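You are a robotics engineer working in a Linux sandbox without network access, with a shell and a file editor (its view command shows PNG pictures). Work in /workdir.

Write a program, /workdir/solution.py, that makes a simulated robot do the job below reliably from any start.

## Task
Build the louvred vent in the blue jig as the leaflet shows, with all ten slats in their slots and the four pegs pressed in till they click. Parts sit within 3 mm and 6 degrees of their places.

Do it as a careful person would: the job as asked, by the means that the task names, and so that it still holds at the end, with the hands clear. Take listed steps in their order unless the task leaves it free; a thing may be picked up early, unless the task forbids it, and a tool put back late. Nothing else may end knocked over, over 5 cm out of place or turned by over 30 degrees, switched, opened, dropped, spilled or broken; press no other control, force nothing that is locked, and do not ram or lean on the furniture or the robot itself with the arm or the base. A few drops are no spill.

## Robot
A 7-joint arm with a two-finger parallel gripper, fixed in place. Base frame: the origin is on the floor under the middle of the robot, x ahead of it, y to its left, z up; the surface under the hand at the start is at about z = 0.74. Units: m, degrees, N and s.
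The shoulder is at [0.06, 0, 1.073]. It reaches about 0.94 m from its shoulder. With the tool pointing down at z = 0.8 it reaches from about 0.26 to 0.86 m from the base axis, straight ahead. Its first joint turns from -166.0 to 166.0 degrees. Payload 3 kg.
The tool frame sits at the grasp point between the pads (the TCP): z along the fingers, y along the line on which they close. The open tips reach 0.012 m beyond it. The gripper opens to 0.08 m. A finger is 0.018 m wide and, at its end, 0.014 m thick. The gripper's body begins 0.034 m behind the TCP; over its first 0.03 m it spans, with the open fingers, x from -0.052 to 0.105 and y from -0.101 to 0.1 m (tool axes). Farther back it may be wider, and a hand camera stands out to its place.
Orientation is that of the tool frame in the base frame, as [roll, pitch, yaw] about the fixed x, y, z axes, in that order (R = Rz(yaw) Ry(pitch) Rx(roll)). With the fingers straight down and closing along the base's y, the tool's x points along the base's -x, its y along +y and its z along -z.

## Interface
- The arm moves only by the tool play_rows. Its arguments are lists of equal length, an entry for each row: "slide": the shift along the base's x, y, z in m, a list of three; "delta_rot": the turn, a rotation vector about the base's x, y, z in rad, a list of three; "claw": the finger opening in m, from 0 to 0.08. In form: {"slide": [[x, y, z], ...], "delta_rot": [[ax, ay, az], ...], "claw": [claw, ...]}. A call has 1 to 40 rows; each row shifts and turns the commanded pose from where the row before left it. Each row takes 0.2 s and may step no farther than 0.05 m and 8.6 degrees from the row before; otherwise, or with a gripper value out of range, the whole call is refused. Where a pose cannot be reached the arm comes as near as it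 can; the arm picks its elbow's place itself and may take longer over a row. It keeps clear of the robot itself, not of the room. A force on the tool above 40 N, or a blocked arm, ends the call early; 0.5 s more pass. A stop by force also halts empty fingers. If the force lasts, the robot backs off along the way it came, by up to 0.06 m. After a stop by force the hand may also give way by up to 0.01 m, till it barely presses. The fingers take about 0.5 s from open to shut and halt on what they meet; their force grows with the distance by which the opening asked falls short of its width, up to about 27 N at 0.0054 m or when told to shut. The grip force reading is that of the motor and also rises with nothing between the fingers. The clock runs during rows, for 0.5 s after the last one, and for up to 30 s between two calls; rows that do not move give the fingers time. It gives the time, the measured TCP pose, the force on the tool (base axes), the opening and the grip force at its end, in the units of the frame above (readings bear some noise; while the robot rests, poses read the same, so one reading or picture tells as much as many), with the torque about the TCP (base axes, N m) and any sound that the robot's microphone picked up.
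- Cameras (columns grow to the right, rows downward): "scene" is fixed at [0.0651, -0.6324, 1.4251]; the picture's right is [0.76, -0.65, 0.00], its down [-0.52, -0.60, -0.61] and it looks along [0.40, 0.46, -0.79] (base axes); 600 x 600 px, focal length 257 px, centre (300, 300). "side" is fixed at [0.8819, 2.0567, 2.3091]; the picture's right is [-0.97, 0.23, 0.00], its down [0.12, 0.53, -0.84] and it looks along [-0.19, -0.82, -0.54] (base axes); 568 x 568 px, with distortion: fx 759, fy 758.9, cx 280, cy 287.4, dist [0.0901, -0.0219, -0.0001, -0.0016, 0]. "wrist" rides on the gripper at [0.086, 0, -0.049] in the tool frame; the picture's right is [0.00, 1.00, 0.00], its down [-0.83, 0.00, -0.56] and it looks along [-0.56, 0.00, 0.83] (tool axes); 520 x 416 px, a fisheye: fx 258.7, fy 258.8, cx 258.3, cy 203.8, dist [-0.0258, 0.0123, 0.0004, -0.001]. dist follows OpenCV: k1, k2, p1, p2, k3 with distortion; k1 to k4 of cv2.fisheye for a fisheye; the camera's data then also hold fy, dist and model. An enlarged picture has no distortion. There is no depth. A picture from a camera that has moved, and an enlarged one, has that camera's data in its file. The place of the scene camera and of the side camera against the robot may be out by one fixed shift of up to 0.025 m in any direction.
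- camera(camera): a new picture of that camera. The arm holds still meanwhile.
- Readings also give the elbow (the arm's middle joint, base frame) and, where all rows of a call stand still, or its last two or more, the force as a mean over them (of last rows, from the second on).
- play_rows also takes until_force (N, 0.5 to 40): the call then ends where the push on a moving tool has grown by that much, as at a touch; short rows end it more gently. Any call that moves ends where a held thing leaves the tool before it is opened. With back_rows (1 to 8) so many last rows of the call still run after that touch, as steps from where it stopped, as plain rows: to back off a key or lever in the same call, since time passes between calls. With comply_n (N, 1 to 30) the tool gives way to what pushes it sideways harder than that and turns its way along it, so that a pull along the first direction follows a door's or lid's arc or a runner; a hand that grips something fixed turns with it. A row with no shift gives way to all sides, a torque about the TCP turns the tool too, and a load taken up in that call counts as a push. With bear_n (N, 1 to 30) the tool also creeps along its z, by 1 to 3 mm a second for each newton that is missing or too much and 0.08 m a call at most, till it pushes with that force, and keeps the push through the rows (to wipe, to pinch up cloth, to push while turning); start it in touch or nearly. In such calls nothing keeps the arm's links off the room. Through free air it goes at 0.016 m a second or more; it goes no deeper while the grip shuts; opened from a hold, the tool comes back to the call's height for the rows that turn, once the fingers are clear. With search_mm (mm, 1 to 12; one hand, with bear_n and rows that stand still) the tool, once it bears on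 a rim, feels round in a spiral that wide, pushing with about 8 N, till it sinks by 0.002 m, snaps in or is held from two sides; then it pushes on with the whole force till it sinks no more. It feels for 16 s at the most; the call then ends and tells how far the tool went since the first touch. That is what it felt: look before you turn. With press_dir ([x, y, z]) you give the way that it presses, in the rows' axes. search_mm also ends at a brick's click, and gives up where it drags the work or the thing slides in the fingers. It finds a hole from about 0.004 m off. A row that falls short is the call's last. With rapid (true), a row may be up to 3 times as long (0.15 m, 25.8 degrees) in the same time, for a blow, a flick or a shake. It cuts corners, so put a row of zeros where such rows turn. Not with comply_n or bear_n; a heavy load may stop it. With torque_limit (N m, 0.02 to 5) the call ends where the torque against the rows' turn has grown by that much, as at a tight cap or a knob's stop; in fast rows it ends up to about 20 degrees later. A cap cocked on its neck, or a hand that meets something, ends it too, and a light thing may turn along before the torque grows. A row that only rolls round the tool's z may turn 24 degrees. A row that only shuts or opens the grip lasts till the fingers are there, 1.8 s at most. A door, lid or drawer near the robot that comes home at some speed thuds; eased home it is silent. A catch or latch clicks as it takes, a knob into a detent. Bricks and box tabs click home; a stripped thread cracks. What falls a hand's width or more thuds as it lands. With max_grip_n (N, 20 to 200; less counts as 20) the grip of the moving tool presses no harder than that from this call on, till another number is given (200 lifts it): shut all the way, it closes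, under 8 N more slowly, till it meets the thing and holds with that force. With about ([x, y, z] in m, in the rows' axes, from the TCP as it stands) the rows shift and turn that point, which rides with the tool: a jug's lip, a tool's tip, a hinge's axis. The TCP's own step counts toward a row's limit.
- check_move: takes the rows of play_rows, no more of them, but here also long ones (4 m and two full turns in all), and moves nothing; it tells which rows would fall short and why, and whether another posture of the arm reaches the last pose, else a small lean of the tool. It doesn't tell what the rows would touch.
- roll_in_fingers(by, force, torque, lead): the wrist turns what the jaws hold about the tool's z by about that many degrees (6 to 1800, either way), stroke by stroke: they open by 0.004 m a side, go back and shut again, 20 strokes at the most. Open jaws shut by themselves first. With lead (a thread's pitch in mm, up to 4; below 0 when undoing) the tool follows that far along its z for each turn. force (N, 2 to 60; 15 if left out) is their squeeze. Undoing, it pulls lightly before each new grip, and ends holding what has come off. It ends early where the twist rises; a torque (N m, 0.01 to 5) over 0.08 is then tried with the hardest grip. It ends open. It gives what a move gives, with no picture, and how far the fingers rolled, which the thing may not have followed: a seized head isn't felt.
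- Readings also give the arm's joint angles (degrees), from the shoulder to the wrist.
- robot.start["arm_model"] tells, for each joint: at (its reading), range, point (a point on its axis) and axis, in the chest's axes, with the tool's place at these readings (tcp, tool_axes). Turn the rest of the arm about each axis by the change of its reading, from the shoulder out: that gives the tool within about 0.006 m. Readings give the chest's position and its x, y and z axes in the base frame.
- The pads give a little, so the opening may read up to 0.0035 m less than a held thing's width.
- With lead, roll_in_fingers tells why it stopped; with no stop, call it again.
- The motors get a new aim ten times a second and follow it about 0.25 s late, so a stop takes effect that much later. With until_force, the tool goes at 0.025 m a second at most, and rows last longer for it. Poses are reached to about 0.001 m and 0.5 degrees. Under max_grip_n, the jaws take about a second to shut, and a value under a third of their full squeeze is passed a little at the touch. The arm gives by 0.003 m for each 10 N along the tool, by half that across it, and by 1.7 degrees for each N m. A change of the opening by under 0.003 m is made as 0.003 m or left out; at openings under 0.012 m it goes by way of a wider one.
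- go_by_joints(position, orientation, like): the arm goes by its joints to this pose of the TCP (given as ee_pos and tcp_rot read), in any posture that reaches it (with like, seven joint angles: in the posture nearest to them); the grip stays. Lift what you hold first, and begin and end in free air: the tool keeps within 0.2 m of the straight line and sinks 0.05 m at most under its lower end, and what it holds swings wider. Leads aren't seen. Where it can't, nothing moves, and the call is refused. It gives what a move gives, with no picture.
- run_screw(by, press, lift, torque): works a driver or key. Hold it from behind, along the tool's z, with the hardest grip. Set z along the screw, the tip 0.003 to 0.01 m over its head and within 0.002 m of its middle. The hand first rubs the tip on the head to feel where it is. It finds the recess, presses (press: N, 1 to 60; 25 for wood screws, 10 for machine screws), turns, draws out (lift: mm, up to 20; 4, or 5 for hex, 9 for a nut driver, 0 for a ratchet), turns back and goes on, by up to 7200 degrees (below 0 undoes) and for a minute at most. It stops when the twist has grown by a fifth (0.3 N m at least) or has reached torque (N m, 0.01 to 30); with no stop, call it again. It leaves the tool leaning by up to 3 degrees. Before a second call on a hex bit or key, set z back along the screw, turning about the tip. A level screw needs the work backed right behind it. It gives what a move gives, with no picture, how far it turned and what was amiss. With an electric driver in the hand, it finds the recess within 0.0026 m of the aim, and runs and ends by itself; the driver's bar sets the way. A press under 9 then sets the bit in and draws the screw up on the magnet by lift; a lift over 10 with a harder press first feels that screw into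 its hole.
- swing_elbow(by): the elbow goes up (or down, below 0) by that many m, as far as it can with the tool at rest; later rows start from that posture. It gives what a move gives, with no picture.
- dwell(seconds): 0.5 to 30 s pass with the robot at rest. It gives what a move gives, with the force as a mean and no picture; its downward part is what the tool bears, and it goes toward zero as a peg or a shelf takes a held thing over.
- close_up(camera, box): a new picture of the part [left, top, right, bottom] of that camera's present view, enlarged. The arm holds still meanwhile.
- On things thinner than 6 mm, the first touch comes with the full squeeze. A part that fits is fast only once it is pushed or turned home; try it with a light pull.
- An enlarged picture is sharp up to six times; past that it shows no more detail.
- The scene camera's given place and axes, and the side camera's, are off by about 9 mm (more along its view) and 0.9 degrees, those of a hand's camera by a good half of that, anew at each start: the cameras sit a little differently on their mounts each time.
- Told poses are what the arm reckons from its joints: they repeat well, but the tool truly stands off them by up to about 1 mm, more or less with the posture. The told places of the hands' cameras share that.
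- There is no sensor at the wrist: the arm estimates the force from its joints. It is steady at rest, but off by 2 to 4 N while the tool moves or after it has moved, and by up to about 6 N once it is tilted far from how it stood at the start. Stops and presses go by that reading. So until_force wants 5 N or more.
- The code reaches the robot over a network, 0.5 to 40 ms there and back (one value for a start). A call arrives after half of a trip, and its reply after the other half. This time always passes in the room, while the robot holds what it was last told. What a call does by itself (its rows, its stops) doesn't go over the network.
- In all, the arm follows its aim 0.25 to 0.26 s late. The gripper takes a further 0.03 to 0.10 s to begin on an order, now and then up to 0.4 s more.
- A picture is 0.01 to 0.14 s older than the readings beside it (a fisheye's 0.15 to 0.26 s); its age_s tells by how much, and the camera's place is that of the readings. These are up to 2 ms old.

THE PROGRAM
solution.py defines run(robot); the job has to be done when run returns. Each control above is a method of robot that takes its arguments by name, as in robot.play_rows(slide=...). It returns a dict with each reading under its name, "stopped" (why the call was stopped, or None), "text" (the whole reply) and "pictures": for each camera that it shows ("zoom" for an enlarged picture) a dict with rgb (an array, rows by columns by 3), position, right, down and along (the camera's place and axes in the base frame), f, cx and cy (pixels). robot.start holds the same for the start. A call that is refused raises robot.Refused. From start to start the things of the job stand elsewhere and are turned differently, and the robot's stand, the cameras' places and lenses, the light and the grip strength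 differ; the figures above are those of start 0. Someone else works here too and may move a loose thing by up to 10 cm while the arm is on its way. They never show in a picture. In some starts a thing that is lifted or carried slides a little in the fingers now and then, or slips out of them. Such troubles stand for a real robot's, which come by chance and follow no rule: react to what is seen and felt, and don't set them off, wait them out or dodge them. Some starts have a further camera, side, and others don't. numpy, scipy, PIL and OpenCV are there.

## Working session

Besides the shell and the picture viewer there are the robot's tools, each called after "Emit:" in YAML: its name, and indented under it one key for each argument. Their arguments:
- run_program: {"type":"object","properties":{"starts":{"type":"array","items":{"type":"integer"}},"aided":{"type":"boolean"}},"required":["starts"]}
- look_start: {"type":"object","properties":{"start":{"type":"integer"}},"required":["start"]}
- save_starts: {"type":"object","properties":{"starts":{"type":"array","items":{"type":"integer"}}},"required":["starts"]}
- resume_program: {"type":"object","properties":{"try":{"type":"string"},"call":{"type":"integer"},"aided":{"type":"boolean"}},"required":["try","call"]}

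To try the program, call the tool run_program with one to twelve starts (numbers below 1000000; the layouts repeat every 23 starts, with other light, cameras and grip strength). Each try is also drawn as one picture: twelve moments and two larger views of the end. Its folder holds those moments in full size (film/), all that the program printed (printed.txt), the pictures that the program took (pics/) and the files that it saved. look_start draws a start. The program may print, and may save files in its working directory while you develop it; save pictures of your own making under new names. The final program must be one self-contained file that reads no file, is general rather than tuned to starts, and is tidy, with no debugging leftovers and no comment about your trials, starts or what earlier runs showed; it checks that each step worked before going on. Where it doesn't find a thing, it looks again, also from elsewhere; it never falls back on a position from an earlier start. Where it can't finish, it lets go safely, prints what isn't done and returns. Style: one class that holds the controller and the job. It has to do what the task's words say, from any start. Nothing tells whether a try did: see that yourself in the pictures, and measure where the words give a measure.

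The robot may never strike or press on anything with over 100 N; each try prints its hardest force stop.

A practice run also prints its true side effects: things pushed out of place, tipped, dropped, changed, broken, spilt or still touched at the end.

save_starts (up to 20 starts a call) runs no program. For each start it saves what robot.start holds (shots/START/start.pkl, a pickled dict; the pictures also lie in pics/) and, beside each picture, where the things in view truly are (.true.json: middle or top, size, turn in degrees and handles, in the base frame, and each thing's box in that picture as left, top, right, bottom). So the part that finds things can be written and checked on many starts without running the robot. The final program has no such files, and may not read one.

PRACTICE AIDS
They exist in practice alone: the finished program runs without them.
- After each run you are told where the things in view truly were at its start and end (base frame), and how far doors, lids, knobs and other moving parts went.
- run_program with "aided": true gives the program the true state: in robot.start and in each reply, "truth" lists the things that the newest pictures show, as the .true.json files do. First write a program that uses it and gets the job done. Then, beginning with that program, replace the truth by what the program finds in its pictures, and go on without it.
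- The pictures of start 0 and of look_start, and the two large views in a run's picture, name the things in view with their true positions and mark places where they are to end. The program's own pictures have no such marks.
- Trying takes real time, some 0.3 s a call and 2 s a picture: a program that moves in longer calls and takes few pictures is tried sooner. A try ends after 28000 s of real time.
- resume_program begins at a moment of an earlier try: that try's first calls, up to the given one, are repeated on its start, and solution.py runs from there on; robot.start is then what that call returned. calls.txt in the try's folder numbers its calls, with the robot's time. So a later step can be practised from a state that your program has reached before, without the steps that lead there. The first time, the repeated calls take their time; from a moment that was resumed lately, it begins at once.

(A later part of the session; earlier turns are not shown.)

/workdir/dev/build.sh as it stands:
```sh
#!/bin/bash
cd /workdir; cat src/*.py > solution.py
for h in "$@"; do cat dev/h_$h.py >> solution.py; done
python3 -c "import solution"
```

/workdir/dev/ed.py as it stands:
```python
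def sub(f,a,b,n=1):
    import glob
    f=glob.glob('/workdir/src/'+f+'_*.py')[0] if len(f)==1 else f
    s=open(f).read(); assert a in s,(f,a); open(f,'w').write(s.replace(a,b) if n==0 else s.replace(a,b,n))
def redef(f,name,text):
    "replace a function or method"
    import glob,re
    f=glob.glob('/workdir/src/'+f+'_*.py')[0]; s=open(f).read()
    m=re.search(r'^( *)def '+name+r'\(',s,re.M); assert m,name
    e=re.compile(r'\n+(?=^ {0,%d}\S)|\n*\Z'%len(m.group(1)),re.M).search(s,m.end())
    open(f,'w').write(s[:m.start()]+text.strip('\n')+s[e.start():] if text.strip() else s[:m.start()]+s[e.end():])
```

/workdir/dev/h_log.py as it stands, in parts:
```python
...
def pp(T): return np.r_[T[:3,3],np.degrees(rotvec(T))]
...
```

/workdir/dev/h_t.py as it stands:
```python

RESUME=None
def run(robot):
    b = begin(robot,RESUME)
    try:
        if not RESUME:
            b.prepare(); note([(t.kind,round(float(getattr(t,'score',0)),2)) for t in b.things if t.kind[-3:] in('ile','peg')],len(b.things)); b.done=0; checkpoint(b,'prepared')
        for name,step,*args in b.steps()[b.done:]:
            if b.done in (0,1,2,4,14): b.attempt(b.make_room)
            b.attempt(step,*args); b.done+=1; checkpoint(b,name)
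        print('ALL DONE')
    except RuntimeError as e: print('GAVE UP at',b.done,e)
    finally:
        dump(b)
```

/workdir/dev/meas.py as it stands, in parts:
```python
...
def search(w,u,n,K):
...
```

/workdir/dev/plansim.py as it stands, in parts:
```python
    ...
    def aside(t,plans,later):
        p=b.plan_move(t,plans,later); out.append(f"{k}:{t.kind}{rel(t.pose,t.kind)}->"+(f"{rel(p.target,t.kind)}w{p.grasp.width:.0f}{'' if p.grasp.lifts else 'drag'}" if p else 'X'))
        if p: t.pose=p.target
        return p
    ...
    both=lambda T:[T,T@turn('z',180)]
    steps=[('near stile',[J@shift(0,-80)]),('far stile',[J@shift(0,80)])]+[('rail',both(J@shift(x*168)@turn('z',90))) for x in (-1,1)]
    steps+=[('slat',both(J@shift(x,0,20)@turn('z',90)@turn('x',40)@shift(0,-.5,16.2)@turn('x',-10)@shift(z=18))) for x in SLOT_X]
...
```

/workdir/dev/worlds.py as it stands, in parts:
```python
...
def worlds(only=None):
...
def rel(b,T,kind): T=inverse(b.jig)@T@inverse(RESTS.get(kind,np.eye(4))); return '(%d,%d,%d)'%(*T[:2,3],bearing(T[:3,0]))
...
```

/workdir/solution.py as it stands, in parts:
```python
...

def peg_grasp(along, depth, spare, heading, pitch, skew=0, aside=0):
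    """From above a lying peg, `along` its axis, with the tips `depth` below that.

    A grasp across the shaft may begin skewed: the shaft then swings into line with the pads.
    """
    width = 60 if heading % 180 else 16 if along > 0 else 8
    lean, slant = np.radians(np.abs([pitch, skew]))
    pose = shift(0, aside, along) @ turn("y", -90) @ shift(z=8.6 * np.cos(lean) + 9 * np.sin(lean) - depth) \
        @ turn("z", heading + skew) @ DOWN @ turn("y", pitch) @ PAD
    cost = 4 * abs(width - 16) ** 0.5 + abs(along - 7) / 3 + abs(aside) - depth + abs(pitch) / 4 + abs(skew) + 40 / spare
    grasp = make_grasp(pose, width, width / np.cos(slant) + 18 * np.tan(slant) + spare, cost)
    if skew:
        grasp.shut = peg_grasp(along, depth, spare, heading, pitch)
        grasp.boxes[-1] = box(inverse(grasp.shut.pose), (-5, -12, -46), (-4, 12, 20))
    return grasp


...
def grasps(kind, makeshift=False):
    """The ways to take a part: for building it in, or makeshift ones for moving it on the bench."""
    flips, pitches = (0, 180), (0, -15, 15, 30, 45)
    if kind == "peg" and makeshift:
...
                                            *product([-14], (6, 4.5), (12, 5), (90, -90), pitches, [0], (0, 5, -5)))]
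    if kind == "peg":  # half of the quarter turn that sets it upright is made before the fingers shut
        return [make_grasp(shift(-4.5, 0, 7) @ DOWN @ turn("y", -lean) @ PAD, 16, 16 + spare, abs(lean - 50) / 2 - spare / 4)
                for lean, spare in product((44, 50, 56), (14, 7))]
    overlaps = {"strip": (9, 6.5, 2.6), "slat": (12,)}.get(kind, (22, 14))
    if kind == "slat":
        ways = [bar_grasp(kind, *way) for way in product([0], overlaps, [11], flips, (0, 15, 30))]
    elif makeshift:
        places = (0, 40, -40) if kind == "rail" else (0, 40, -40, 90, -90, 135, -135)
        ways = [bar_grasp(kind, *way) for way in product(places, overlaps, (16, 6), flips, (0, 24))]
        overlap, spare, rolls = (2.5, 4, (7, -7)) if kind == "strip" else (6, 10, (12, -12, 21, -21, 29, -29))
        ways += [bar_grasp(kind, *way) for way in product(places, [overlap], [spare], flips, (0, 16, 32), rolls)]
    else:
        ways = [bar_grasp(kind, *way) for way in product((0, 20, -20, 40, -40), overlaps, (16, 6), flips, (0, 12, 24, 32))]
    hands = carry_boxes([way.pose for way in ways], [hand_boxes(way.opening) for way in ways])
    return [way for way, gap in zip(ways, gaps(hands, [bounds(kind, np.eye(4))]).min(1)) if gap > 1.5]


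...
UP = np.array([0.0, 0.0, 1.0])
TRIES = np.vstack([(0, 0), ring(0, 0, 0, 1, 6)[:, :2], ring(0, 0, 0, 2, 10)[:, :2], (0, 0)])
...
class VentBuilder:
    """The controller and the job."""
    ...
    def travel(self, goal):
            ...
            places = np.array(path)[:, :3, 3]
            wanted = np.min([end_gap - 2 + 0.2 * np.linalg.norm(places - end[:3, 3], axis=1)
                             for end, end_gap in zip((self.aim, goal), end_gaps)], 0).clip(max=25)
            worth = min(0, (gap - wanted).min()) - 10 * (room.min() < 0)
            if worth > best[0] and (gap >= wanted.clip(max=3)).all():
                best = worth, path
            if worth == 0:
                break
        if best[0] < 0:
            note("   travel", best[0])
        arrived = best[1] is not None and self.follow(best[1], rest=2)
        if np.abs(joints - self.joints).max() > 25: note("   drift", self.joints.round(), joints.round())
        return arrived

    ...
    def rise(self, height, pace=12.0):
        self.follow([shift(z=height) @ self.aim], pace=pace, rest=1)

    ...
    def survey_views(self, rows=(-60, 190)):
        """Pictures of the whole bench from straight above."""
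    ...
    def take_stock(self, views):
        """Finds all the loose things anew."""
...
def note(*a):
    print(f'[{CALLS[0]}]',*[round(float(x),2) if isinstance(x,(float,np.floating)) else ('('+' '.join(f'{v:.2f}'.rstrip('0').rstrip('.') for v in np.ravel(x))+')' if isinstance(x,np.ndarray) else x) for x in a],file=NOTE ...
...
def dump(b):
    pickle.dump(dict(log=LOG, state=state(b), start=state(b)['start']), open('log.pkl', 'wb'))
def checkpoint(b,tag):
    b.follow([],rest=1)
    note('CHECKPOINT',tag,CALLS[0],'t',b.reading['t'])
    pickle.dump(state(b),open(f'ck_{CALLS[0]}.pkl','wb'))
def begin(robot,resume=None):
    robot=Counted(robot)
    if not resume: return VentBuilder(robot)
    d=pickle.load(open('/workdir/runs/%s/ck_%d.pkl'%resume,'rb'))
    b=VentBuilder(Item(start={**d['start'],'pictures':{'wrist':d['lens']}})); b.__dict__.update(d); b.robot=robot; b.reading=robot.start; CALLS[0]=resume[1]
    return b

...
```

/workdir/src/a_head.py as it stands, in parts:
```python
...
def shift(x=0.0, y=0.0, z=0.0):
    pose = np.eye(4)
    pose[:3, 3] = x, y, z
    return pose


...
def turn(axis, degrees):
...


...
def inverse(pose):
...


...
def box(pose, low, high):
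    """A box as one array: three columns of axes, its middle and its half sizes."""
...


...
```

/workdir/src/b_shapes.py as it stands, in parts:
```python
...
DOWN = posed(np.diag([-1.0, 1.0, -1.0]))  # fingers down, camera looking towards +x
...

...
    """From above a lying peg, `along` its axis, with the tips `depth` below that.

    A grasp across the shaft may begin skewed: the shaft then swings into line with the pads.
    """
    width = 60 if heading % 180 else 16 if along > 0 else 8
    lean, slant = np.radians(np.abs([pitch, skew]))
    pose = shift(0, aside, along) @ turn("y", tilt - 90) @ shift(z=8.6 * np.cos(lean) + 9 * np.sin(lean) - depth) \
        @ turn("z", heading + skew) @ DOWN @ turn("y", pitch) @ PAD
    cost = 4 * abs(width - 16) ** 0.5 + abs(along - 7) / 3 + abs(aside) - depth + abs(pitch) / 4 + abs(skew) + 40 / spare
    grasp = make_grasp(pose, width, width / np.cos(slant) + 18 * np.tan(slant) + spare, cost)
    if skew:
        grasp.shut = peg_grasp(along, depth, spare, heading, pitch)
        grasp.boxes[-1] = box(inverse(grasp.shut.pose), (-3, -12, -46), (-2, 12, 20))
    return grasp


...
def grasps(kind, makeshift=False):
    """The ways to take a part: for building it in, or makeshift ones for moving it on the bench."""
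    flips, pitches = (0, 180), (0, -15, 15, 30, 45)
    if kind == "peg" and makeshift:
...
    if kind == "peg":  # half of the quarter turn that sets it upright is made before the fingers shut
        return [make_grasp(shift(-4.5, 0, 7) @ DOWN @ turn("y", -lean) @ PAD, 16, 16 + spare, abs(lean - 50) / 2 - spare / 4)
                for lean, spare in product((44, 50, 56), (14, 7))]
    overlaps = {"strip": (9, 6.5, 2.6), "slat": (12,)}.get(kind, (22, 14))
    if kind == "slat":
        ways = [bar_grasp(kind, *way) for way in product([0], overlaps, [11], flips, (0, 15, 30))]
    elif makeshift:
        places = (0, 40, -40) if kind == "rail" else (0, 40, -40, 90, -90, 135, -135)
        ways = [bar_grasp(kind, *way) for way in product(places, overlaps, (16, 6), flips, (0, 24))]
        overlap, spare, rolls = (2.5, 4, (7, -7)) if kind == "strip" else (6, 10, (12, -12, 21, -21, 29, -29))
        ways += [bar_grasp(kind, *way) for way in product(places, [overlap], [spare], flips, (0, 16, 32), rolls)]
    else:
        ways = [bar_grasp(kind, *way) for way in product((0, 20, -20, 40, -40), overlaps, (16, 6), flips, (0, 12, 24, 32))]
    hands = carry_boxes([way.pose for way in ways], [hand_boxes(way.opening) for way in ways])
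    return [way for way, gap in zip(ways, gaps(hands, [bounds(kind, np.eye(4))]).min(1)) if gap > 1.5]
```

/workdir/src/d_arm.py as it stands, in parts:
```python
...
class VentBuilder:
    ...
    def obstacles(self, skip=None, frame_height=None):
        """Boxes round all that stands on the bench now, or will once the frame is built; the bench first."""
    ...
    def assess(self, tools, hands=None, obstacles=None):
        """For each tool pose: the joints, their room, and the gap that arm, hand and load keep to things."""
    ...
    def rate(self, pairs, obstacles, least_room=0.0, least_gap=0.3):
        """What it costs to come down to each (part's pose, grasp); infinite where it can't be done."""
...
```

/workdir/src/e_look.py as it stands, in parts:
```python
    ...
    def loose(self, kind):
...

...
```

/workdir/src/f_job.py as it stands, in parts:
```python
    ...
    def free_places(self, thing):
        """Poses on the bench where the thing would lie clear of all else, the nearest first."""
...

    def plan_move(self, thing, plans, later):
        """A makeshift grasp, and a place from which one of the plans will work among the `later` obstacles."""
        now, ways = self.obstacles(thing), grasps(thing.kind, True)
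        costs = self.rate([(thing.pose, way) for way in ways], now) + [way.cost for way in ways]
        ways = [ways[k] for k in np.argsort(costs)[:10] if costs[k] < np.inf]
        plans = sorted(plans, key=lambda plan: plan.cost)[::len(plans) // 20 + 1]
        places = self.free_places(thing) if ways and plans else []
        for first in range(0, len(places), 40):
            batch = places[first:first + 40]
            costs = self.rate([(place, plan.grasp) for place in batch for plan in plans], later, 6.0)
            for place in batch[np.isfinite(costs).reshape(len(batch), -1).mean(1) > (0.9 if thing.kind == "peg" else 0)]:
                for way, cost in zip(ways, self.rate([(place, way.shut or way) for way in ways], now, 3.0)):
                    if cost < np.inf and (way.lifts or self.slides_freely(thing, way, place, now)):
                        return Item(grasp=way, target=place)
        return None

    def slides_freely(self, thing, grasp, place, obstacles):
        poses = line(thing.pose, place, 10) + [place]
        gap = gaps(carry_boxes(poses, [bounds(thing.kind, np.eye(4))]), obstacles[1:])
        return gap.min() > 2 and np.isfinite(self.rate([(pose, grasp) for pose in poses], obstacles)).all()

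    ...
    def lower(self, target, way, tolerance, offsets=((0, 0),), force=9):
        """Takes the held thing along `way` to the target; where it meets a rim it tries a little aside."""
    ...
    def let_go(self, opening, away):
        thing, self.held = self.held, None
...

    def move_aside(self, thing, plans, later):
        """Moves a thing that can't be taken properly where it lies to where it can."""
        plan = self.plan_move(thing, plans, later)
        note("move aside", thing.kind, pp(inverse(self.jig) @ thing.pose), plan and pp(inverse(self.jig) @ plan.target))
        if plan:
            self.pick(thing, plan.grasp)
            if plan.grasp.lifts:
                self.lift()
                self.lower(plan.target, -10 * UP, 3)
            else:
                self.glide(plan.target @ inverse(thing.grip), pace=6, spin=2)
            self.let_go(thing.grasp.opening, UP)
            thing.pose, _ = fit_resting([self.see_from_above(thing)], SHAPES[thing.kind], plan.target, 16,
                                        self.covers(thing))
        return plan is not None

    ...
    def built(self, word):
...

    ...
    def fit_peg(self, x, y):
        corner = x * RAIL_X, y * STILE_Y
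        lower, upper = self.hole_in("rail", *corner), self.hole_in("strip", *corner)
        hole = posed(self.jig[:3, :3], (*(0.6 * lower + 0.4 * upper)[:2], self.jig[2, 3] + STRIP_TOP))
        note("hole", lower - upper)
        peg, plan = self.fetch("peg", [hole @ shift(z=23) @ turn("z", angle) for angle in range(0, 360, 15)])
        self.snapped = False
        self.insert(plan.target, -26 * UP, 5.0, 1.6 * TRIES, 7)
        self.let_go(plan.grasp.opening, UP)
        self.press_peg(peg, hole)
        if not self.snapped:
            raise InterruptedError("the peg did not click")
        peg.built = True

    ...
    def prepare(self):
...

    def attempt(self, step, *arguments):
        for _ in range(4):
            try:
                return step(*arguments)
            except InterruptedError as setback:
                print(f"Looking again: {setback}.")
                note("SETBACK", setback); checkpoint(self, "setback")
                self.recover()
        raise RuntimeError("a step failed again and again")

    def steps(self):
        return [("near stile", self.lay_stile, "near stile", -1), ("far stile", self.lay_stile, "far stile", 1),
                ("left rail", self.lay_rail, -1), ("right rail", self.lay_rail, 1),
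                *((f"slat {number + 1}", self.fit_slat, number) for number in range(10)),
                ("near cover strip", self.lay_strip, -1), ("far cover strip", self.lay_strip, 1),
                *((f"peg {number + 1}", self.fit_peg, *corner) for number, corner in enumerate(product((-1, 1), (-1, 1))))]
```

View /tmp/a.png

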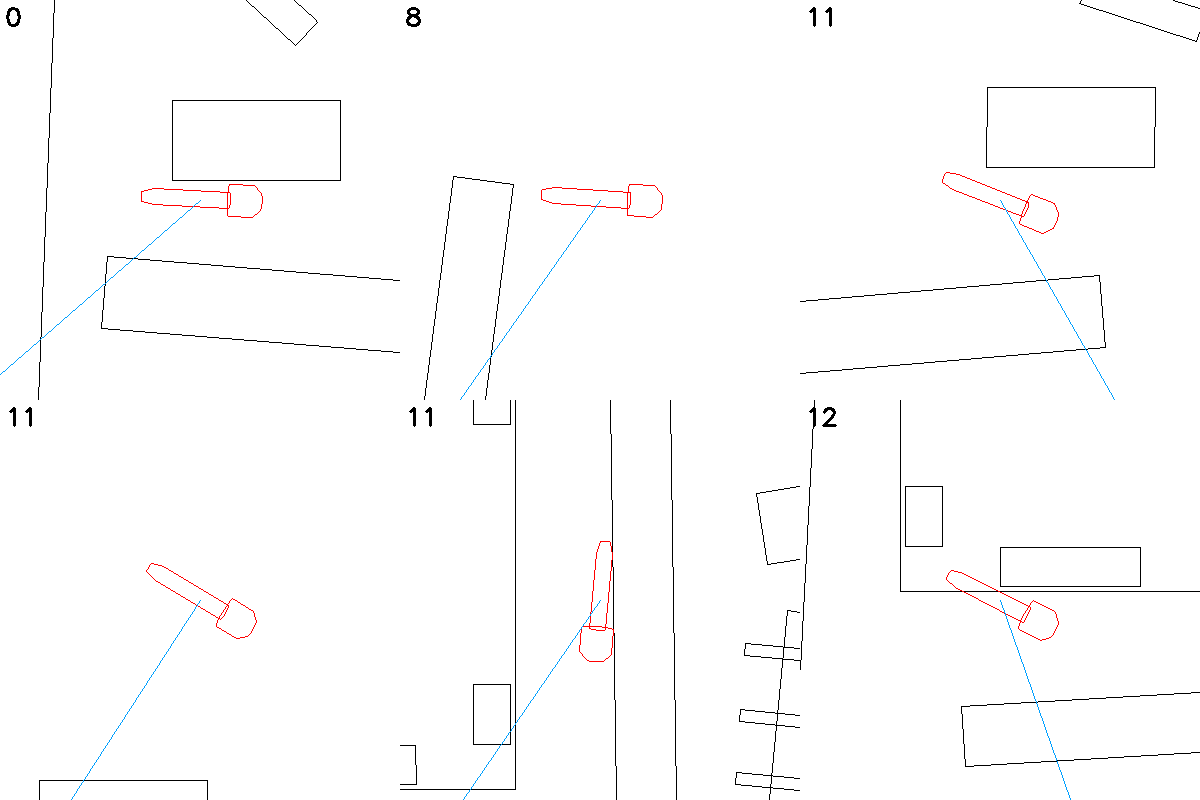

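```bash
cd /workdir && cat > /tmp/e.py <<'E'
exec(open('/workdir/dev/ed.py').read())
sub('b','def peg_grasp(along, depth, spare, heading, pitch, skew=0, aside=0):','def peg_grasp(along, depth, spare, heading, pitch, skew=0, aside=0, tilt=6):')
sub('b','''turn("y", -90) @ shift(z=8.6''','''turn("y", tilt - 90) @ shift(z=8.6''')
sub('b','''        return [peg_grasp(*way) for way in (*product((7, 12), (6.5, 4, 2.5), (14, 8, 5), flips, pitches),
                                            *product((-12, -20, -28), (4, 2.5), (12, 6), flips, pitches, (0, 25, -25, 50, -50)),
                                            *product([-14], (6, 4.5), (12, 5), (90, -90), pitches, [0], (0, 5, -5)))]''',
'''        by_head = product((7, 12), (6.5, 4, 2.5), (14, 8, 5), flips, pitches)
        by_shaft = product((-12, -20, -28), (4, 2.5), (12, 6), flips, pitches, (0, 25, -25, 50, -50))
        by_ends = product([-14], (5.5, 4.5), (12, 6), (90, -90), pitches, [0], (0, 5, -5), (6, -2))
        return [peg_grasp(*way) for way in (*by_head, *by_shaft, *by_ends)]''')
sub('b','''box(inverse(grasp.shut.pose), (-5, -12, -46), (-4, 12, 20))''','''box(inverse(grasp.shut.pose), (-3, -12, -46), (-2, 12, 20))''')
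E
python3 /tmp/e.py; python3 /tmp/p.py | grep -v '^   [89] '; cat > /tmp/q.py <<'E'
exec(open('/workdir/dev/worlds.py').read())
for name,b in worlds([4]):
    t=min(b.loose('strip'),key=lambda t:np.linalg.norm(t.pose[:2,3])); ob=b.obstacles(t)
    print(name,rel(b,t.pose,'strip'),t.pose[:3,3],b.bench)
    for mk in (False,True):
        ways=grasps('strip',mk); tools=[t.pose@w.pose for w in ways]
        j,room,gap=b.assess(tools,[w.boxes for w in ways],ob)
        j2,room2,gap2=b.assess(shift(z=55)@np.array(tools),[w.boxes for w in ways],ob)
        seen=set()
        for k in np.argsort(-np.minimum(room,room2)+100*(gap<.3)):
            key=round(ways[k].pose[0,3])
            if key in seen: continue
            seen.add(key); print(mk,pp(ways[k].pose@DOWN).round(),ways[k].opening,room[k].round(),room2[k].round(),gap[k].round(2),j[k].round())
E
python3 /tmp/q.py
```

```text
0 (342,95,-2) [ 538.8  -567.26    8.22] [-0.04 -0.99  0.11] r 742.0
   16 [12.84  0.    7.96  0.    6.    0.  ] 21 31.0 -14.32
   60 [-13.02  -5.88   9.37   7.09  16.48 -90.14] 66 12.0 2.21
8 (346,284,-3) [ 779.03 -520.45    8.01] [-0.06 -0.99  0.1 ] r 888.0
   16 [  7.32   0.    11.45 -14.12   0.   179.45] 21 -1.0 6.23
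   60 [-12.92   7.4   10.29 -30.87  39.81  87.17] 66 -1.0 -2.61
11 (-405,89,-21) [244.89 644.65   7.96] [ 0.4  -0.91  0.1 ] r 671.0
   16 [ 12.99   0.     9.45   9.42   0.   179.75] 21 53.0 -7.0
   60 [-13.02   5.88   9.37  -7.09  16.48  90.14] 66 43.0 2.0
11 (408,235,-31) [921.72 172.94   8.05] [ 0.24 -0.96  0.1 ] r 879.0
   16 [ 12.84   0.     7.96   9.42   0.   179.75] 21 -1.0 5.29
   60 [-12.91  -6.7   10.34  18.97  28.19 -89.23] 66 1.0 2.08
11 (262,-23,-95) [620.97  97.18   8.17] [-0.76 -0.63  0.14] r 569.0
   16 [12.99  0.    9.45  0.    6.    0.  ] 21 13.0 -16.22
   60 [-13.12  -5.88   8.37   7.09  16.48 -90.14] 66 54.0 -4.39
12 (-170,-122,-27) [365.73  96.98   9.81] [-0.45 -0.88 -0.15] r 321.0
   16 [12.32  0.   11.45  0.   -9.    0.  ] 21 10.0 -5.0
   60 [-14.36  -3.3   10.39 -25.01  21.95  87.22] 66 23.0 2.04
4 (-18,-182,178) [262.76 -91.16 740.36] 740.3810867529324
False [-40.   0.  18. -50.   0. 173.] 36 11.0 6.0 2.54 [-39.  14.  -1. 163.  48.  34.   3.]
False [-20.   0.  18. -50.   0. 173.] 36 9.0 4.0 2.54 [-35.  13.  -1. 165.  53.  33.   2.]
False [  0.   0.  18. -50.   0. 173.] 36 7.0 2.0 2.54 [-30.  13.  -2. 167.  59.  33.   1.]
False [ 20.   0.  18. -50.   0. 173.] 36 6.0 0.0 2.53 [-26.  12.  -2. 168.  64.  32.  -1.]
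False [ 40.   0.  21. -50.   0. 173.] 36 5.0 -1.0 6.43 [-20.  11.  -2. 169.  69.  32.  -1.]
True [-135.   -1.   20.  -49.  -10.  171.] 35 23.0 21.0 0.91 [-54.  19.   0. 151.  21.  42.  20.]
True [-90.  -1.  20. -49. -10. 171.] 35 17.0 15.0 0.9 [-48.  16.  -0. 157.  28.  39.  19.]
True [-40.  -1.  20. -49. -10. 171.] 35 12.0 8.0 0.89 [-39.  14.  -1. 162.  37.  36.  17.]
True [ -0.  -1.  20. -49. -10. 171.] 35 8.0 4.0 0.88 [-30.  13.  -2. 166.  47.  34.  15.]
True [135.  -1.  20.   7.  32.   2.] 35 6.0 1.0 0.85 [ 18.  12.   2. 168. -57.  33. -13.]
True [ 40.  -1.  20. -49. -10. 171.] 35 6.0 1.0 0.87 [-20.  12.  -2. 168.  58.  33.  13.]
True [90.  0. 18.  0.  0.  0.] 46 -1.0 -1.0 5.46 [ -0.  11.   0. 174.   0. -16. -89.]
```

```bash
cd /workdir && cat > /tmp/e.py <<'E'
exec(open('/workdir/dev/ed.py').read())
redef('f','plan_move','''
    def plan_move(self, thing, plans, later):
        """A makeshift grasp, and a place from which one of the plans will work among the `later` obstacles."""
        now, ways = self.obstacles(thing), grasps(thing.kind, True)
        costs = self.rate([(thing.pose, way) for way in ways], now) + [way.cost for way in ways]
        ways = [ways[k] for k in np.argsort(costs) if costs[k] < np.inf]
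        plans = sorted(plans, key=lambda plan: plan.cost)[::len(plans) // 20 + 1]
        places = self.free_places(thing) if ways and plans else []
        for room, tried in ((6.0, ways[:10]), (1.0, ways[::len(ways) // 40 + 1])):
            for first in range(0, len(places), 40):
                batch = places[first:first + 40]
                costs = self.rate([(place, plan.grasp) for place in batch for plan in plans], later, room)
                share = np.isfinite(costs).reshape(len(batch), -1).mean(1)
                for place in batch[share > (0.9 if thing.kind == "peg" else 0)]:
                    for way, cost in zip(tried, self.rate([(place, way.shut or way) for way in tried], now, room / 2)):
                        if cost < np.inf and (way.lifts or self.slides_freely(thing, way, place, now)):
                            return Item(grasp=way, target=place)
        return None
''')
sub('f','''[("near stile", self.lay_stile, "near stile", -1), ("far stile", self.lay_stile, "far stile", 1),''','''[("far stile", self.lay_stile, "far stile", 1), ("near stile", self.lay_stile, "near stile", -1),''')
sub('dev/plansim.py',"[('near stile',[J@shift(0,-80)]),('far stile',[J@shift(0,80)])]","[('far stile',[J@shift(0,80)]),('near stile',[J@shift(0,-80)])]")
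E
python3 /tmp/e.py; time python3 dev/plansim.py > /tmp/ps.txt; sed -E 's/ [0-9]+:[a-z]+\([^ ]*w[0-9]+(drag)?//g' /tmp/ps.txt; grep '^4 ' /tmp/ps.txt; ls runs/002_start0/pics runs/003_start0/pics | head -30
```

```text
0 8
1 6
2 6
3 6
4 5
5 5
6 10
7 5
8 11 0:peg(346,284,-3)->X
9 5
10 6
11 11 0:peg(262,-23,-95)->X
12 16 0:peg(-170,-122,-27)->X 1:peg(-170,-122,-27)->X 2:peg(-170,-122,-27)->X 4:peg(-170,-122,-27)->X 14:peg(-170,-122,-27)->X 16:peg(-170,-122,-27)->X FAIL 16 peg 6
4 5 0:peg(-230,148,-36)->(-31,263,-36)w16 0:strip(-18,-182,178)->(20,-192,178)w30
runs/002_start0/pics:
000_scene.json
000_scene.png
000_side.json
000_side.png
000_wrist.json
000_wrist.png
001_zoom.json
001_zoom.png
002_zoom.json
002_zoom.png
003_zoom.json
003_zoom.png
004_zoom.json
004_zoom.png
005_zoom.json
005_zoom.png
006_zoom.json
006_zoom.png
008_wrist.json
008_wrist.png

runs/003_start0/pics:
000_scene.json
000_scene.png
000_side.json
000_side.png
000_wrist.json
000_wrist.png
002_zoom.json
real	1m40.833s
user	1m40.552s
sys	0m0.375s
```

```bash
cd /workdir && cat > /tmp/e.py <<'E'
exec(open('/workdir/dev/ed.py').read())
sub('f','''        for room, tried in ((6.0, ways[:10]), (1.0, ways[::len(ways) // 40 + 1])):''',
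'''        for room, drop, tried in ((6.0, 0, ways[:10]), (1.0, 5 * (thing.kind == "peg"), ways[::len(ways) // 40 + 1])):''')
sub('f','''                    for way, cost in zip(tried, self.rate([(place, way.shut or way) for way in tried], now, room / 2)):''',
'''                    target = shift(z=drop) @ place
                    for way, cost in zip(tried, self.rate([(target, way.shut or way) for way in tried], now, room / 2)):''')
sub('f','return Item(grasp=way, target=place)','return Item(grasp=way, target=target, place=place)')
sub('f','''SHAPES[thing.kind], plan.target, 16,''','''SHAPES[thing.kind], plan.place, 16,''')
redef('f','attempt','''
    def attempt(self, step, *arguments):
        for failures in range(5):
            try:
                if failures:
                    self.recover()
                return step(*arguments)
            except InterruptedError as setback:
                print(f"Setback: {setback}.")
                note("SETBACK", setback); checkpoint(self, "setback")
        raise RuntimeError("a step failed again and again")
''')
s=open('src/f_job.py').read().rstrip('\n')+'''

    def withdraw(self):
        """Leaves the hand empty and well above the bench."""
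        with suppress(InterruptedError):
            self.put_back()
        self.rise(max(0, self.bench + 220 - self.aim[2, 3]))

    def build(self):
        steps = self.steps()
        try:
            if not self.things:
                self.prepare()
                note([(t.kind, round(float(getattr(t, "score", 0)), 2)) for t in self.things if t.kind[-3:] in ("ile", "peg")], len(self.things)); checkpoint(self, "prepared")
            for name, step, *arguments in steps[self.done:]:
                if step not in (self.fit_slat, self.fit_peg):
                    self.attempt(self.make_room)
                self.attempt(step, *arguments)
                self.done += 1
                checkpoint(self, name)
            print("The vent is built.")
        except (RuntimeError, self.robot.Refused) as reason:
            print(f"Stopped, because {reason}. Not done: {', '.join(step[0] for step in steps[self.done:])}.")
        self.withdraw()


def run(robot):
    VentBuilder(robot).build()
'''
open('src/f_job.py','w').write(s)
redef('f','recover','''
    def put_back(self):
        self.rise(max(0, self.bench + 110 - self.aim[2, 3]))
        if self.held:
            self.lower(self.held.home, -16 * UP, 4.0, TRIES)
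            self.let_go(self.held.grasp.opening, UP)

    def recover(self):
        """Puts back what the hand still holds, and looks at the whole bench again."""
        self.put_back()
        self.opening = 80.0
        self.take_stock(self.survey_views())
''')
sub('d','''        self.snapped = False
''','''        self.snapped = False
        self.done = 0
''')
open('dev/h_t.py','w').write('''
RESUME=None
LIMIT=3
def run(robot):
    b = begin(robot,RESUME)
    _ck=checkpoint; fails=[0]
    def ck(b,tag):
        _ck(b,tag); fails[0]=fails[0]+1 if tag=='setback' else 0
        if fails[0]>=LIMIT: raise RuntimeError('dev limit')
    globals()['checkpoint']=ck
    try: b.build()
    finally: dump(b)
''')
open('dev/final.py','w').write('''import glob,re,ast
src=''.join(open(f).read() for f in sorted(glob.glob('/workdir/src/*.py')))
out=[l for l in src.split('\\n') if not re.search(r'\\b(note|checkpoint)\\(',l)]
text='\\n'.join(out); ast.parse(text)
open('/workdir/solution.py','w').write(text)
print(len(out),'lines; long:',[i+1 for i,l in enumerate(out) if len(l)>120])
''')
sub('d','''        if best[0] < 0:
            note("   travel", best[0])
''','''        if best[0] < 0: note("   travel", best[0])
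''')
E
python3 /tmp/e.py; python3 dev/plansim.py 12; python3 dev/final.py; bash dev/build.sh log t; rm -f notes.txt
```

```text
12 6 0:peg(312,180,55)->(326,195,145)w16 0:peg(82,318,-60)->(82,318,-30)w16 0:peg(-170,-122,-27)->(-350,189,2)w60 0:strip(9,-179,3)->(67,-194,-6)w30
1434 lines; long: [308, 326, 337, 1337, 1408]
```

Emit:
run_program:
  starts: [3,7,13,14,15,16]
  aided: true

```text
start 3: the program ran to its end; ended at 946 s after 607 calls; force stops 0; side effects: none; picture: runs/021_start3/film.png
truly, at the start (base frame, m): near louvre stile middle [0.332, 0.466, 0.76], turned 45.0 degrees; dovetailed rail middle [0.232, 0.614, 0.76], turned 49.0 degrees; cover strip middle [0.373, 0.168, 0.746], turned -38.0 degrees; louvre slat middle [0.094, 0.467, 0.77], turned -137.0 degrees; louvre slat middle [0.118, 0.489, 0.77], turned -137.0 degrees; louvre slat middle [0.142, 0.512, 0.77], turned -135.0 degrees; louvre slat middle [0.166, 0.535, 0.77], turned -138.0 degrees; louvre slat middle [0.19, 0.557, 0.77], turned -137.0 degrees; far louvre stile middle [0.834, 0.286, 0.76], turned -46.0 degrees; dovetailed rail middle [0.854, -0.007, 0.76], turned 49.0 degrees; cover strip middle [0.611, 0.385, 0.746], turned -44.0 degrees; louvre slat middle [0.666, -0.103, 0.77], turned -135.0 degrees; louvre slat middle [0.694, -0.084, 0.77], turned -135.0 degrees; louvre slat middle [0.721, -0.065, 0.77], turned -135.0 degrees; louvre slat middle [0.748, -0.047, 0.77], turned -135.0 degrees; louvre slat middle [0.775, -0.028, 0.77], turned -135.0 degrees
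truly, at the end (base frame, m): near louvre stile middle [0.441, 0.216, 0.769], turned -45.0 degrees; dovetailed rail middle [0.38, 0.392, 0.769], turned -45.0 degrees; cover strip middle [0.443, 0.216, 0.795], turned -45.0 degrees; louvre slat middle [0.588, 0.184, 0.769], turned 135.0 degrees; louvre slat middle [0.468, 0.302, 0.769], turned 135.0 degrees; louvre slat middle [0.448, 0.322, 0.769], turned 135.0 degrees; louvre slat middle [0.428, 0.342, 0.769], turned 135.0 degrees; louvre slat middle [0.409, 0.362, 0.769], turned 135.0 degrees; far louvre stile middle [0.555, 0.329, 0.769], turned -45.0 degrees; dovetailed rail middle [0.617, 0.154, 0.769], turned -45.0 degrees; cover strip middle [0.555, 0.33, 0.795], turned -45.0 degrees; louvre slat middle [0.567, 0.203, 0.77], turned 135.0 degrees; louvre slat middle [0.548, 0.224, 0.769], turned 135.0 degrees; louvre slat middle [0.488, 0.283, 0.769], turned 135.0 degrees; louvre slat middle [0.508, 0.263, 0.769], turned 135.0 degrees; louvre slat middle [0.527, 0.243, 0.769], turned 135.0 degrees
Setback: the strip does not lie in its place.
Setback: no loose strip was found.
Setback: no loose strip was found.
Stopped, because dev limit. Not done: far cover strip, peg 1, peg 2, peg 3, peg 4.

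start 7: the program ran to its end; ended at 414 s after 238 calls; force stops 0; side effects: none; picture: runs/021_start7/film.png
truly, at the start (base frame, m): near louvre stile middle [0.47, 0.162, 0.76], turned 180.0 degrees; dovetailed rail middle [0.657, 0.338, 0.76], turned -179.0 degrees; cover strip middle [0.287, -0.135, 0.746], turned -94.0 degrees; louvre slat middle [0.345, 0.354, 0.77], turned 90.0 degrees; louvre slat middle [0.374, 0.338, 0.77], turned 90.0 degrees; louvre slat middle [0.403, 0.321, 0.77], turned 90.0 degrees; louvre slat middle [0.431, 0.305, 0.77], turned 90.0 degrees; louvre slat middle [0.46, 0.289, 0.77], turned 90.0 degrees; far louvre stile middle [0.47, -0.382, 0.76], turned 0.0 degrees; dovetailed rail middle [0.553, -0.572, 0.76], turned -100.0 degrees; cover strip middle [0.657, -0.086, 0.746], turned -94.0 degrees; louvre slat middle [0.277, -0.497, 0.77], turned 0.0 degrees; louvre slat middle [0.309, -0.504, 0.77], turned 0.0 degrees; louvre slat middle [0.341, -0.51, 0.77], turned 0.0 degrees; louvre slat middle [0.374, -0.517, 0.77], turned 0.0 degrees; louvre slat middle [0.406, -0.523, 0.77], turned 0.0 degrees
truly, at the end (base frame, m): near louvre stile middle [0.365, -0.109, 0.769], turned -90.0 degrees; dovetailed rail middle [0.662, 0.259, 0.758], turned -88.0 degrees; cover strip middle [0.287, -0.135, 0.746], turned -94.0 degrees; louvre slat middle [0.345, 0.354, 0.77], turned 90.0 degrees; louvre slat middle [0.374, 0.338, 0.77], turned 90.0 degrees; louvre slat middle [0.403, 0.321, 0.77], turned 90.0 degrees; louvre slat middle [0.431, 0.305, 0.77], turned 90.0 degrees; louvre slat middle [0.46, 0.289, 0.77], turned 90.0 degrees; far louvre stile middle [0.525, -0.109, 0.769], turned -90.0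 degrees; dovetailed rail middle [0.553, -0.572, 0.76], turned -100.0 degrees; cover strip middle [0.657, -0.086, 0.746], turned -94.0 degrees; louvre slat middle [0.277, -0.497, 0.77], turned 0.0 degrees; louvre slat middle [0.309, -0.504, 0.77], turned 0.0 degrees; louvre slat middle [0.341, -0.51, 0.77], turned 0.0 degrees; louvre slat middle [0.374, -0.517, 0.77], turned 0.0 degrees; louvre slat middle [0.406, -0.523, 0.77], turned 0.0 degrees
Setback: the rail slipped out of the fingers.
Setback: the rail is no longer where it was.
Setback: the rail is no longer where it was.
Stopped, because dev limit. Not done: left rail, right rail, slat 1, slat 2, slat 3, slat 4, slat 5, slat 6, slat 7, slat 8, slat 9, slat 10, near cover strip, far cover strip, peg 1, peg 2, peg 3, peg 4.

start 13: the program ran to its end; ended at 1234 s after 772 calls; force stops 0; side effects: none; picture: runs/021_start13/film.png
truly, at the start (base frame, m): near louvre stile middle [0.508, 0.044, 0.76], turned 180.0 degrees; dovetailed rail middle [0.543, 0.179, 0.76], turned -7.0 degrees; cover strip middle [0.329, -0.216, 0.746], turned -86.0 degrees; louvre slat middle [0.341, 0.251, 0.77], turned 0.0 degrees; louvre slat middle [0.373, 0.242, 0.77], turned 0.0 degrees; louvre slat middle [0.405, 0.233, 0.77], turned 0.0 degrees; louvre slat middle [0.436, 0.224, 0.77], turned 0.0 degrees; louvre slat middle [0.468, 0.214, 0.77], turned 0.0 degrees; far louvre stile middle [0.701, -0.46, 0.76], turned 2.0 degrees; dovetailed rail middle [0.552, -0.654, 0.76], turned 3.0 degrees; cover strip middle [0.673, -0.199, 0.746], turned -92.0 degrees; louvre slat middle [0.349, -0.629, 0.77], turned 0.0 degrees; louvre slat middle [0.379, -0.642, 0.77], turned 0.0 degrees; louvre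 slat middle [0.41, -0.654, 0.77], turned 0.0 degrees; louvre slat middle [0.44, -0.667, 0.77], turned 0.0 degrees; louvre slat middle [0.471, -0.679, 0.77], turned 0.0 degrees
truly, at the end (base frame, m): near louvre stile middle [0.415, -0.21, 0.769], turned -90.0 degrees; dovetailed rail middle [0.496, -0.042, 0.769], turned -90.0 degrees; cover strip middle [0.416, -0.211, 0.795], turned -90.0 degrees; louvre slat middle [0.495, -0.336, 0.769], turned 90.0 degrees; louvre slat middle [0.495, -0.168, 0.769], turned 90.0 degrees; louvre slat middle [0.495, -0.14, 0.769], turned 90.0 degrees; louvre slat middle [0.495, -0.112, 0.769], turned 90.0 degrees; louvre slat middle [0.495, -0.084, 0.769], turned 90.0 degrees; far louvre stile middle [0.575, -0.21, 0.769], turned -90.0 degrees; dovetailed rail middle [0.496, -0.378, 0.769], turned -90.0 degrees; cover strip middle [0.576, -0.21, 0.795], turned 90.0 degrees; louvre slat middle [0.496, -0.196, 0.769], turned 90.0 degrees; louvre slat middle [0.495, -0.224, 0.769], turned 90.0 degrees; louvre slat middle [0.495, -0.252, 0.769], turned 90.0 degrees; louvre slat middle [0.495, -0.28, 0.769], turned 90.0 degrees; louvre slat middle [0.495, -0.308, 0.769], turned 90.0 degrees
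Setback: the far stile is no longer where it was.
The vent is built.

start 14: the program ran to its end; ended at 1030 s after 624 calls; force stops 0; side effects: none; picture: runs/021_start14/film.png
truly, at the start (base frame, m): near louvre stile middle [0.52, 0.212, 0.76], turned 180.0 degrees; dovetailed rail middle [0.536, 0.388, 0.76], turned 8.0 degrees; cover strip middle [0.33, -0.02, 0.746], turned -91.0 degrees; louvre slat middle [0.308, 0.359, 0.77], turned 178.0 degrees; louvre slat middle [0.341, 0.357, 0.77], turned 178.0 degrees; louvre slat middle [0.374, 0.354, 0.77], turned 180.0 degrees; louvre slat middle [0.407, 0.352, 0.77], turned 178.0 degrees; louvre slat middle [0.439, 0.35, 0.77], turned 178.0 degrees; far louvre stile middle [0.505, -0.326, 0.76], turned 1.0 degrees; dovetailed rail middle [0.551, -0.497, 0.76], turned -3.0 degrees; cover strip middle [0.666, -0.083, 0.746], turned -88.0 degrees; louvre slat middle [0.314, -0.477, 0.77], turned -175.0 degrees; louvre slat middle [0.347, -0.474, 0.77], turned -175.0 degrees; louvre slat middle [0.38, -0.471, 0.77], turned -175.0 degrees; louvre slat middle [0.413, -0.468, 0.77], turned -175.0 degrees; louvre slat middle [0.445, -0.465, 0.77], turned -175.0 degrees
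truly, at the end (base frame, m): near louvre stile middle [0.415, -0.059, 0.769], turned -90.0 degrees; dovetailed rail middle [0.495, 0.108, 0.769], turned -90.0 degrees; cover strip middle [0.34, -0.037, 0.746], turned -91.0 degrees; louvre slat middle [0.495, -0.197, 0.786], turned 115.0 degrees; louvre slat middle [0.495, -0.017, 0.769], turned 90.0 degrees; louvre slat middle [0.495, 0.011, 0.769], turned 90.0 degrees; louvre slat middle [0.494, 0.039, 0.769], turned 90.0 degrees; louvre slat middle [0.494, 0.067, 0.769], turned 90.0 degrees; far louvre stile middle [0.575, -0.06, 0.769], turned -90.0 degrees; dovetailed rail middle [0.495, -0.228, 0.769], turned -90.0 degrees; cover strip middle [0.666, -0.083, 0.746], turned -88.0 degrees; louvre slat middle [0.494, -0.157, 0.769], turned 90.0 degrees; louvre slat middle [0.494, -0.129, 0.769], turned 90.0 degrees; louvre slat middle [0.494, -0.101, 0.769], turned 90.0 degrees; louvre slat middle [0.494, -0.073, 0.769], turned 90.0 degrees; louvre slat middle [0.495, -0.045, 0.769], turned 90.0 degrees
Setback: the slat is not home in its slot.
Setback: no loose slat was found.
Setback: no loose slat was found.
Stopped, because dev limit. Not done: slat 10, near cover strip, far cover strip, peg 1, peg 2, peg 3, peg 4.

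start 15: the program ran to its end; ended at 1155 s after 744 calls; force stops 0; side effects: none; picture: runs/021_start15/film.png
truly, at the start (base frame, m): near louvre stile middle [0.33, 0.456, 0.76], turned -136.0 degrees; dovetailed rail middle [0.245, 0.579, 0.76], turned 45.0 degrees; cover strip middle [0.389, 0.128, 0.746], turned -45.0 degrees; louvre slat middle [0.129, 0.43, 0.77], turned -135.0 degrees; louvre slat middle [0.135, 0.462, 0.77], turned -135.0 degrees; louvre slat middle [0.14, 0.495, 0.77], turned -135.0 degrees; louvre slat middle [0.146, 0.527, 0.77], turned -135.0 degrees; louvre slat middle [0.152, 0.56, 0.77], turned -135.0 degrees; far louvre stile middle [0.709, 0.098, 0.76], turned 45.0 degrees; dovetailed rail middle [0.849, -0.006, 0.76], turned 50.0 degrees; cover strip middle [0.615, 0.407, 0.746], turned -47.0 degrees; louvre slat middle [0.67, -0.128, 0.77], turned -135.0 degrees; louvre slat middle [0.69, -0.101, 0.77], turned -135.0 degrees; louvre slat middle [0.71, -0.075, 0.77], turned -135.0 degrees; louvre slat middle [0.73, -0.049, 0.77], turned -135.0 degrees; louvre slat middle [0.75, -0.023, 0.77], turned -135.0 degrees
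truly, at the end (base frame, m): near louvre stile middle [0.442, 0.216, 0.769], turned -45.0 degrees; dovetailed rail middle [0.38, 0.392, 0.769], turned -45.0 degrees; cover strip middle [0.442, 0.217, 0.795], turned -45.0 degrees; louvre slat middle [0.409, 0.362, 0.769], turned 135.0 degrees; louvre slat middle [0.429, 0.342, 0.769], turned 135.0 degrees; louvre slat middle [0.449, 0.322, 0.769], turned 135.0 degrees; louvre slat middle [0.568, 0.204, 0.769], turned 135.0 degrees; louvre slat middle [0.587, 0.184, 0.769], turned 135.0 degrees; far louvre stile middle [0.555, 0.33, 0.769], turned -45.0 degrees; dovetailed rail middle [0.617, 0.154, 0.769], turned -45.0 degrees; cover strip middle [0.555, 0.33, 0.795], turned -45.0 degrees; louvre slat middle [0.548, 0.224, 0.769], turned 135.0 degrees; louvre slat middle [0.528, 0.244, 0.769], turned 135.0 degrees; louvre slat middle [0.509, 0.264, 0.769], turned 135.0 degrees; louvre slat middle [0.488, 0.283, 0.769], turned 135.0 degrees; louvre slat middle [0.468, 0.302, 0.769], turned 135.0 degrees
The vent is built.

start 16: the program ran to its end; ended at 227 s after 134 calls; force stops 0; side effects: none; picture: runs/021_start16/film.png
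truly, at the start (base frame, m): near louvre stile middle [0.47, 0.062, 0.76], turned 180.0 degrees; dovetailed rail middle [0.499, 0.226, 0.76], turned -4.0 degrees; cover strip middle [0.285, -0.211, 0.746], turned -91.0 degrees; louvre slat middle [0.293, 0.174, 0.77], turned 178.0 degrees; louvre slat middle [0.326, 0.172, 0.77], turned 178.0 degrees; louvre slat middle [0.359, 0.171, 0.77], turned 180.0 degrees; louvre slat middle [0.392, 0.169, 0.77], turned 177.0 degrees; louvre slat middle [0.425, 0.168, 0.77], turned 178.0 degrees; far louvre stile middle [0.47, -0.482, 0.76], turned 0.0 degrees; dovetailed rail middle [0.508, -0.659, 0.76], turned 0.0 degrees; cover strip middle [0.618, -0.202, 0.746], turned -78.0 degrees; louvre slat middle [0.277, -0.628, 0.77], turned 180.0 degrees; louvre slat middle [0.31, -0.627, 0.77], turned 180.0 degrees; louvre slat middle [0.343, -0.625, 0.77], turned 180.0 degrees; louvre slat middle [0.376, -0.624, 0.77], turned 180.0 degrees; louvre slat middle [0.409, -0.622, 0.77], turned 180.0 degrees
truly, at the end (base frame, m): near louvre stile middle [0.47, 0.062, 0.76], turned 180.0 degrees; dovetailed rail middle [0.499, 0.226, 0.76], turned -4.0 degrees; cover strip middle [0.285, -0.211, 0.746], turned -91.0 degrees; louvre slat middle [0.293, 0.174, 0.77], turned 178.0 degrees; louvre slat middle [0.326, 0.172, 0.77], turned 178.0 degrees; louvre slat middle [0.359, 0.171, 0.77], turned 180.0 degrees; louvre slat middle [0.392, 0.169, 0.77], turned 177.0 degrees; louvre slat middle [0.425, 0.168, 0.77], turned 178.0 degrees; far louvre stile middle [0.47, -0.482, 0.76], turned 0.0 degrees; dovetailed rail middle [0.508, -0.659, 0.76], turned 0.0 degrees; cover strip middle [0.618, -0.202, 0.746], turned -78.0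 degrees; louvre slat middle [0.277, -0.628, 0.77], turned 180.0 degrees; louvre slat middle [0.31, -0.627, 0.77], turned 180.0 degrees; louvre slat middle [0.343, -0.625, 0.77], turned 180.0 degrees; louvre slat middle [0.376, -0.624, 0.77], turned 180.0 degrees; louvre slat middle [0.409, -0.622, 0.77], turned 180.0 degrees
Setback: the peg is no longer where it was.
Setback: the peg is no longer where it was.
Setback: the peg is no longer where it was.
Stopped, because dev limit. Not done: far stile, near stile, left rail, right rail, slat 1, slat 2, slat 3, slat 4, slat 5, slat 6, slat 7, slat 8, slat 9, slat 10, near cover strip, far cover strip, peg 1, peg 2, peg 3, peg 4.
```

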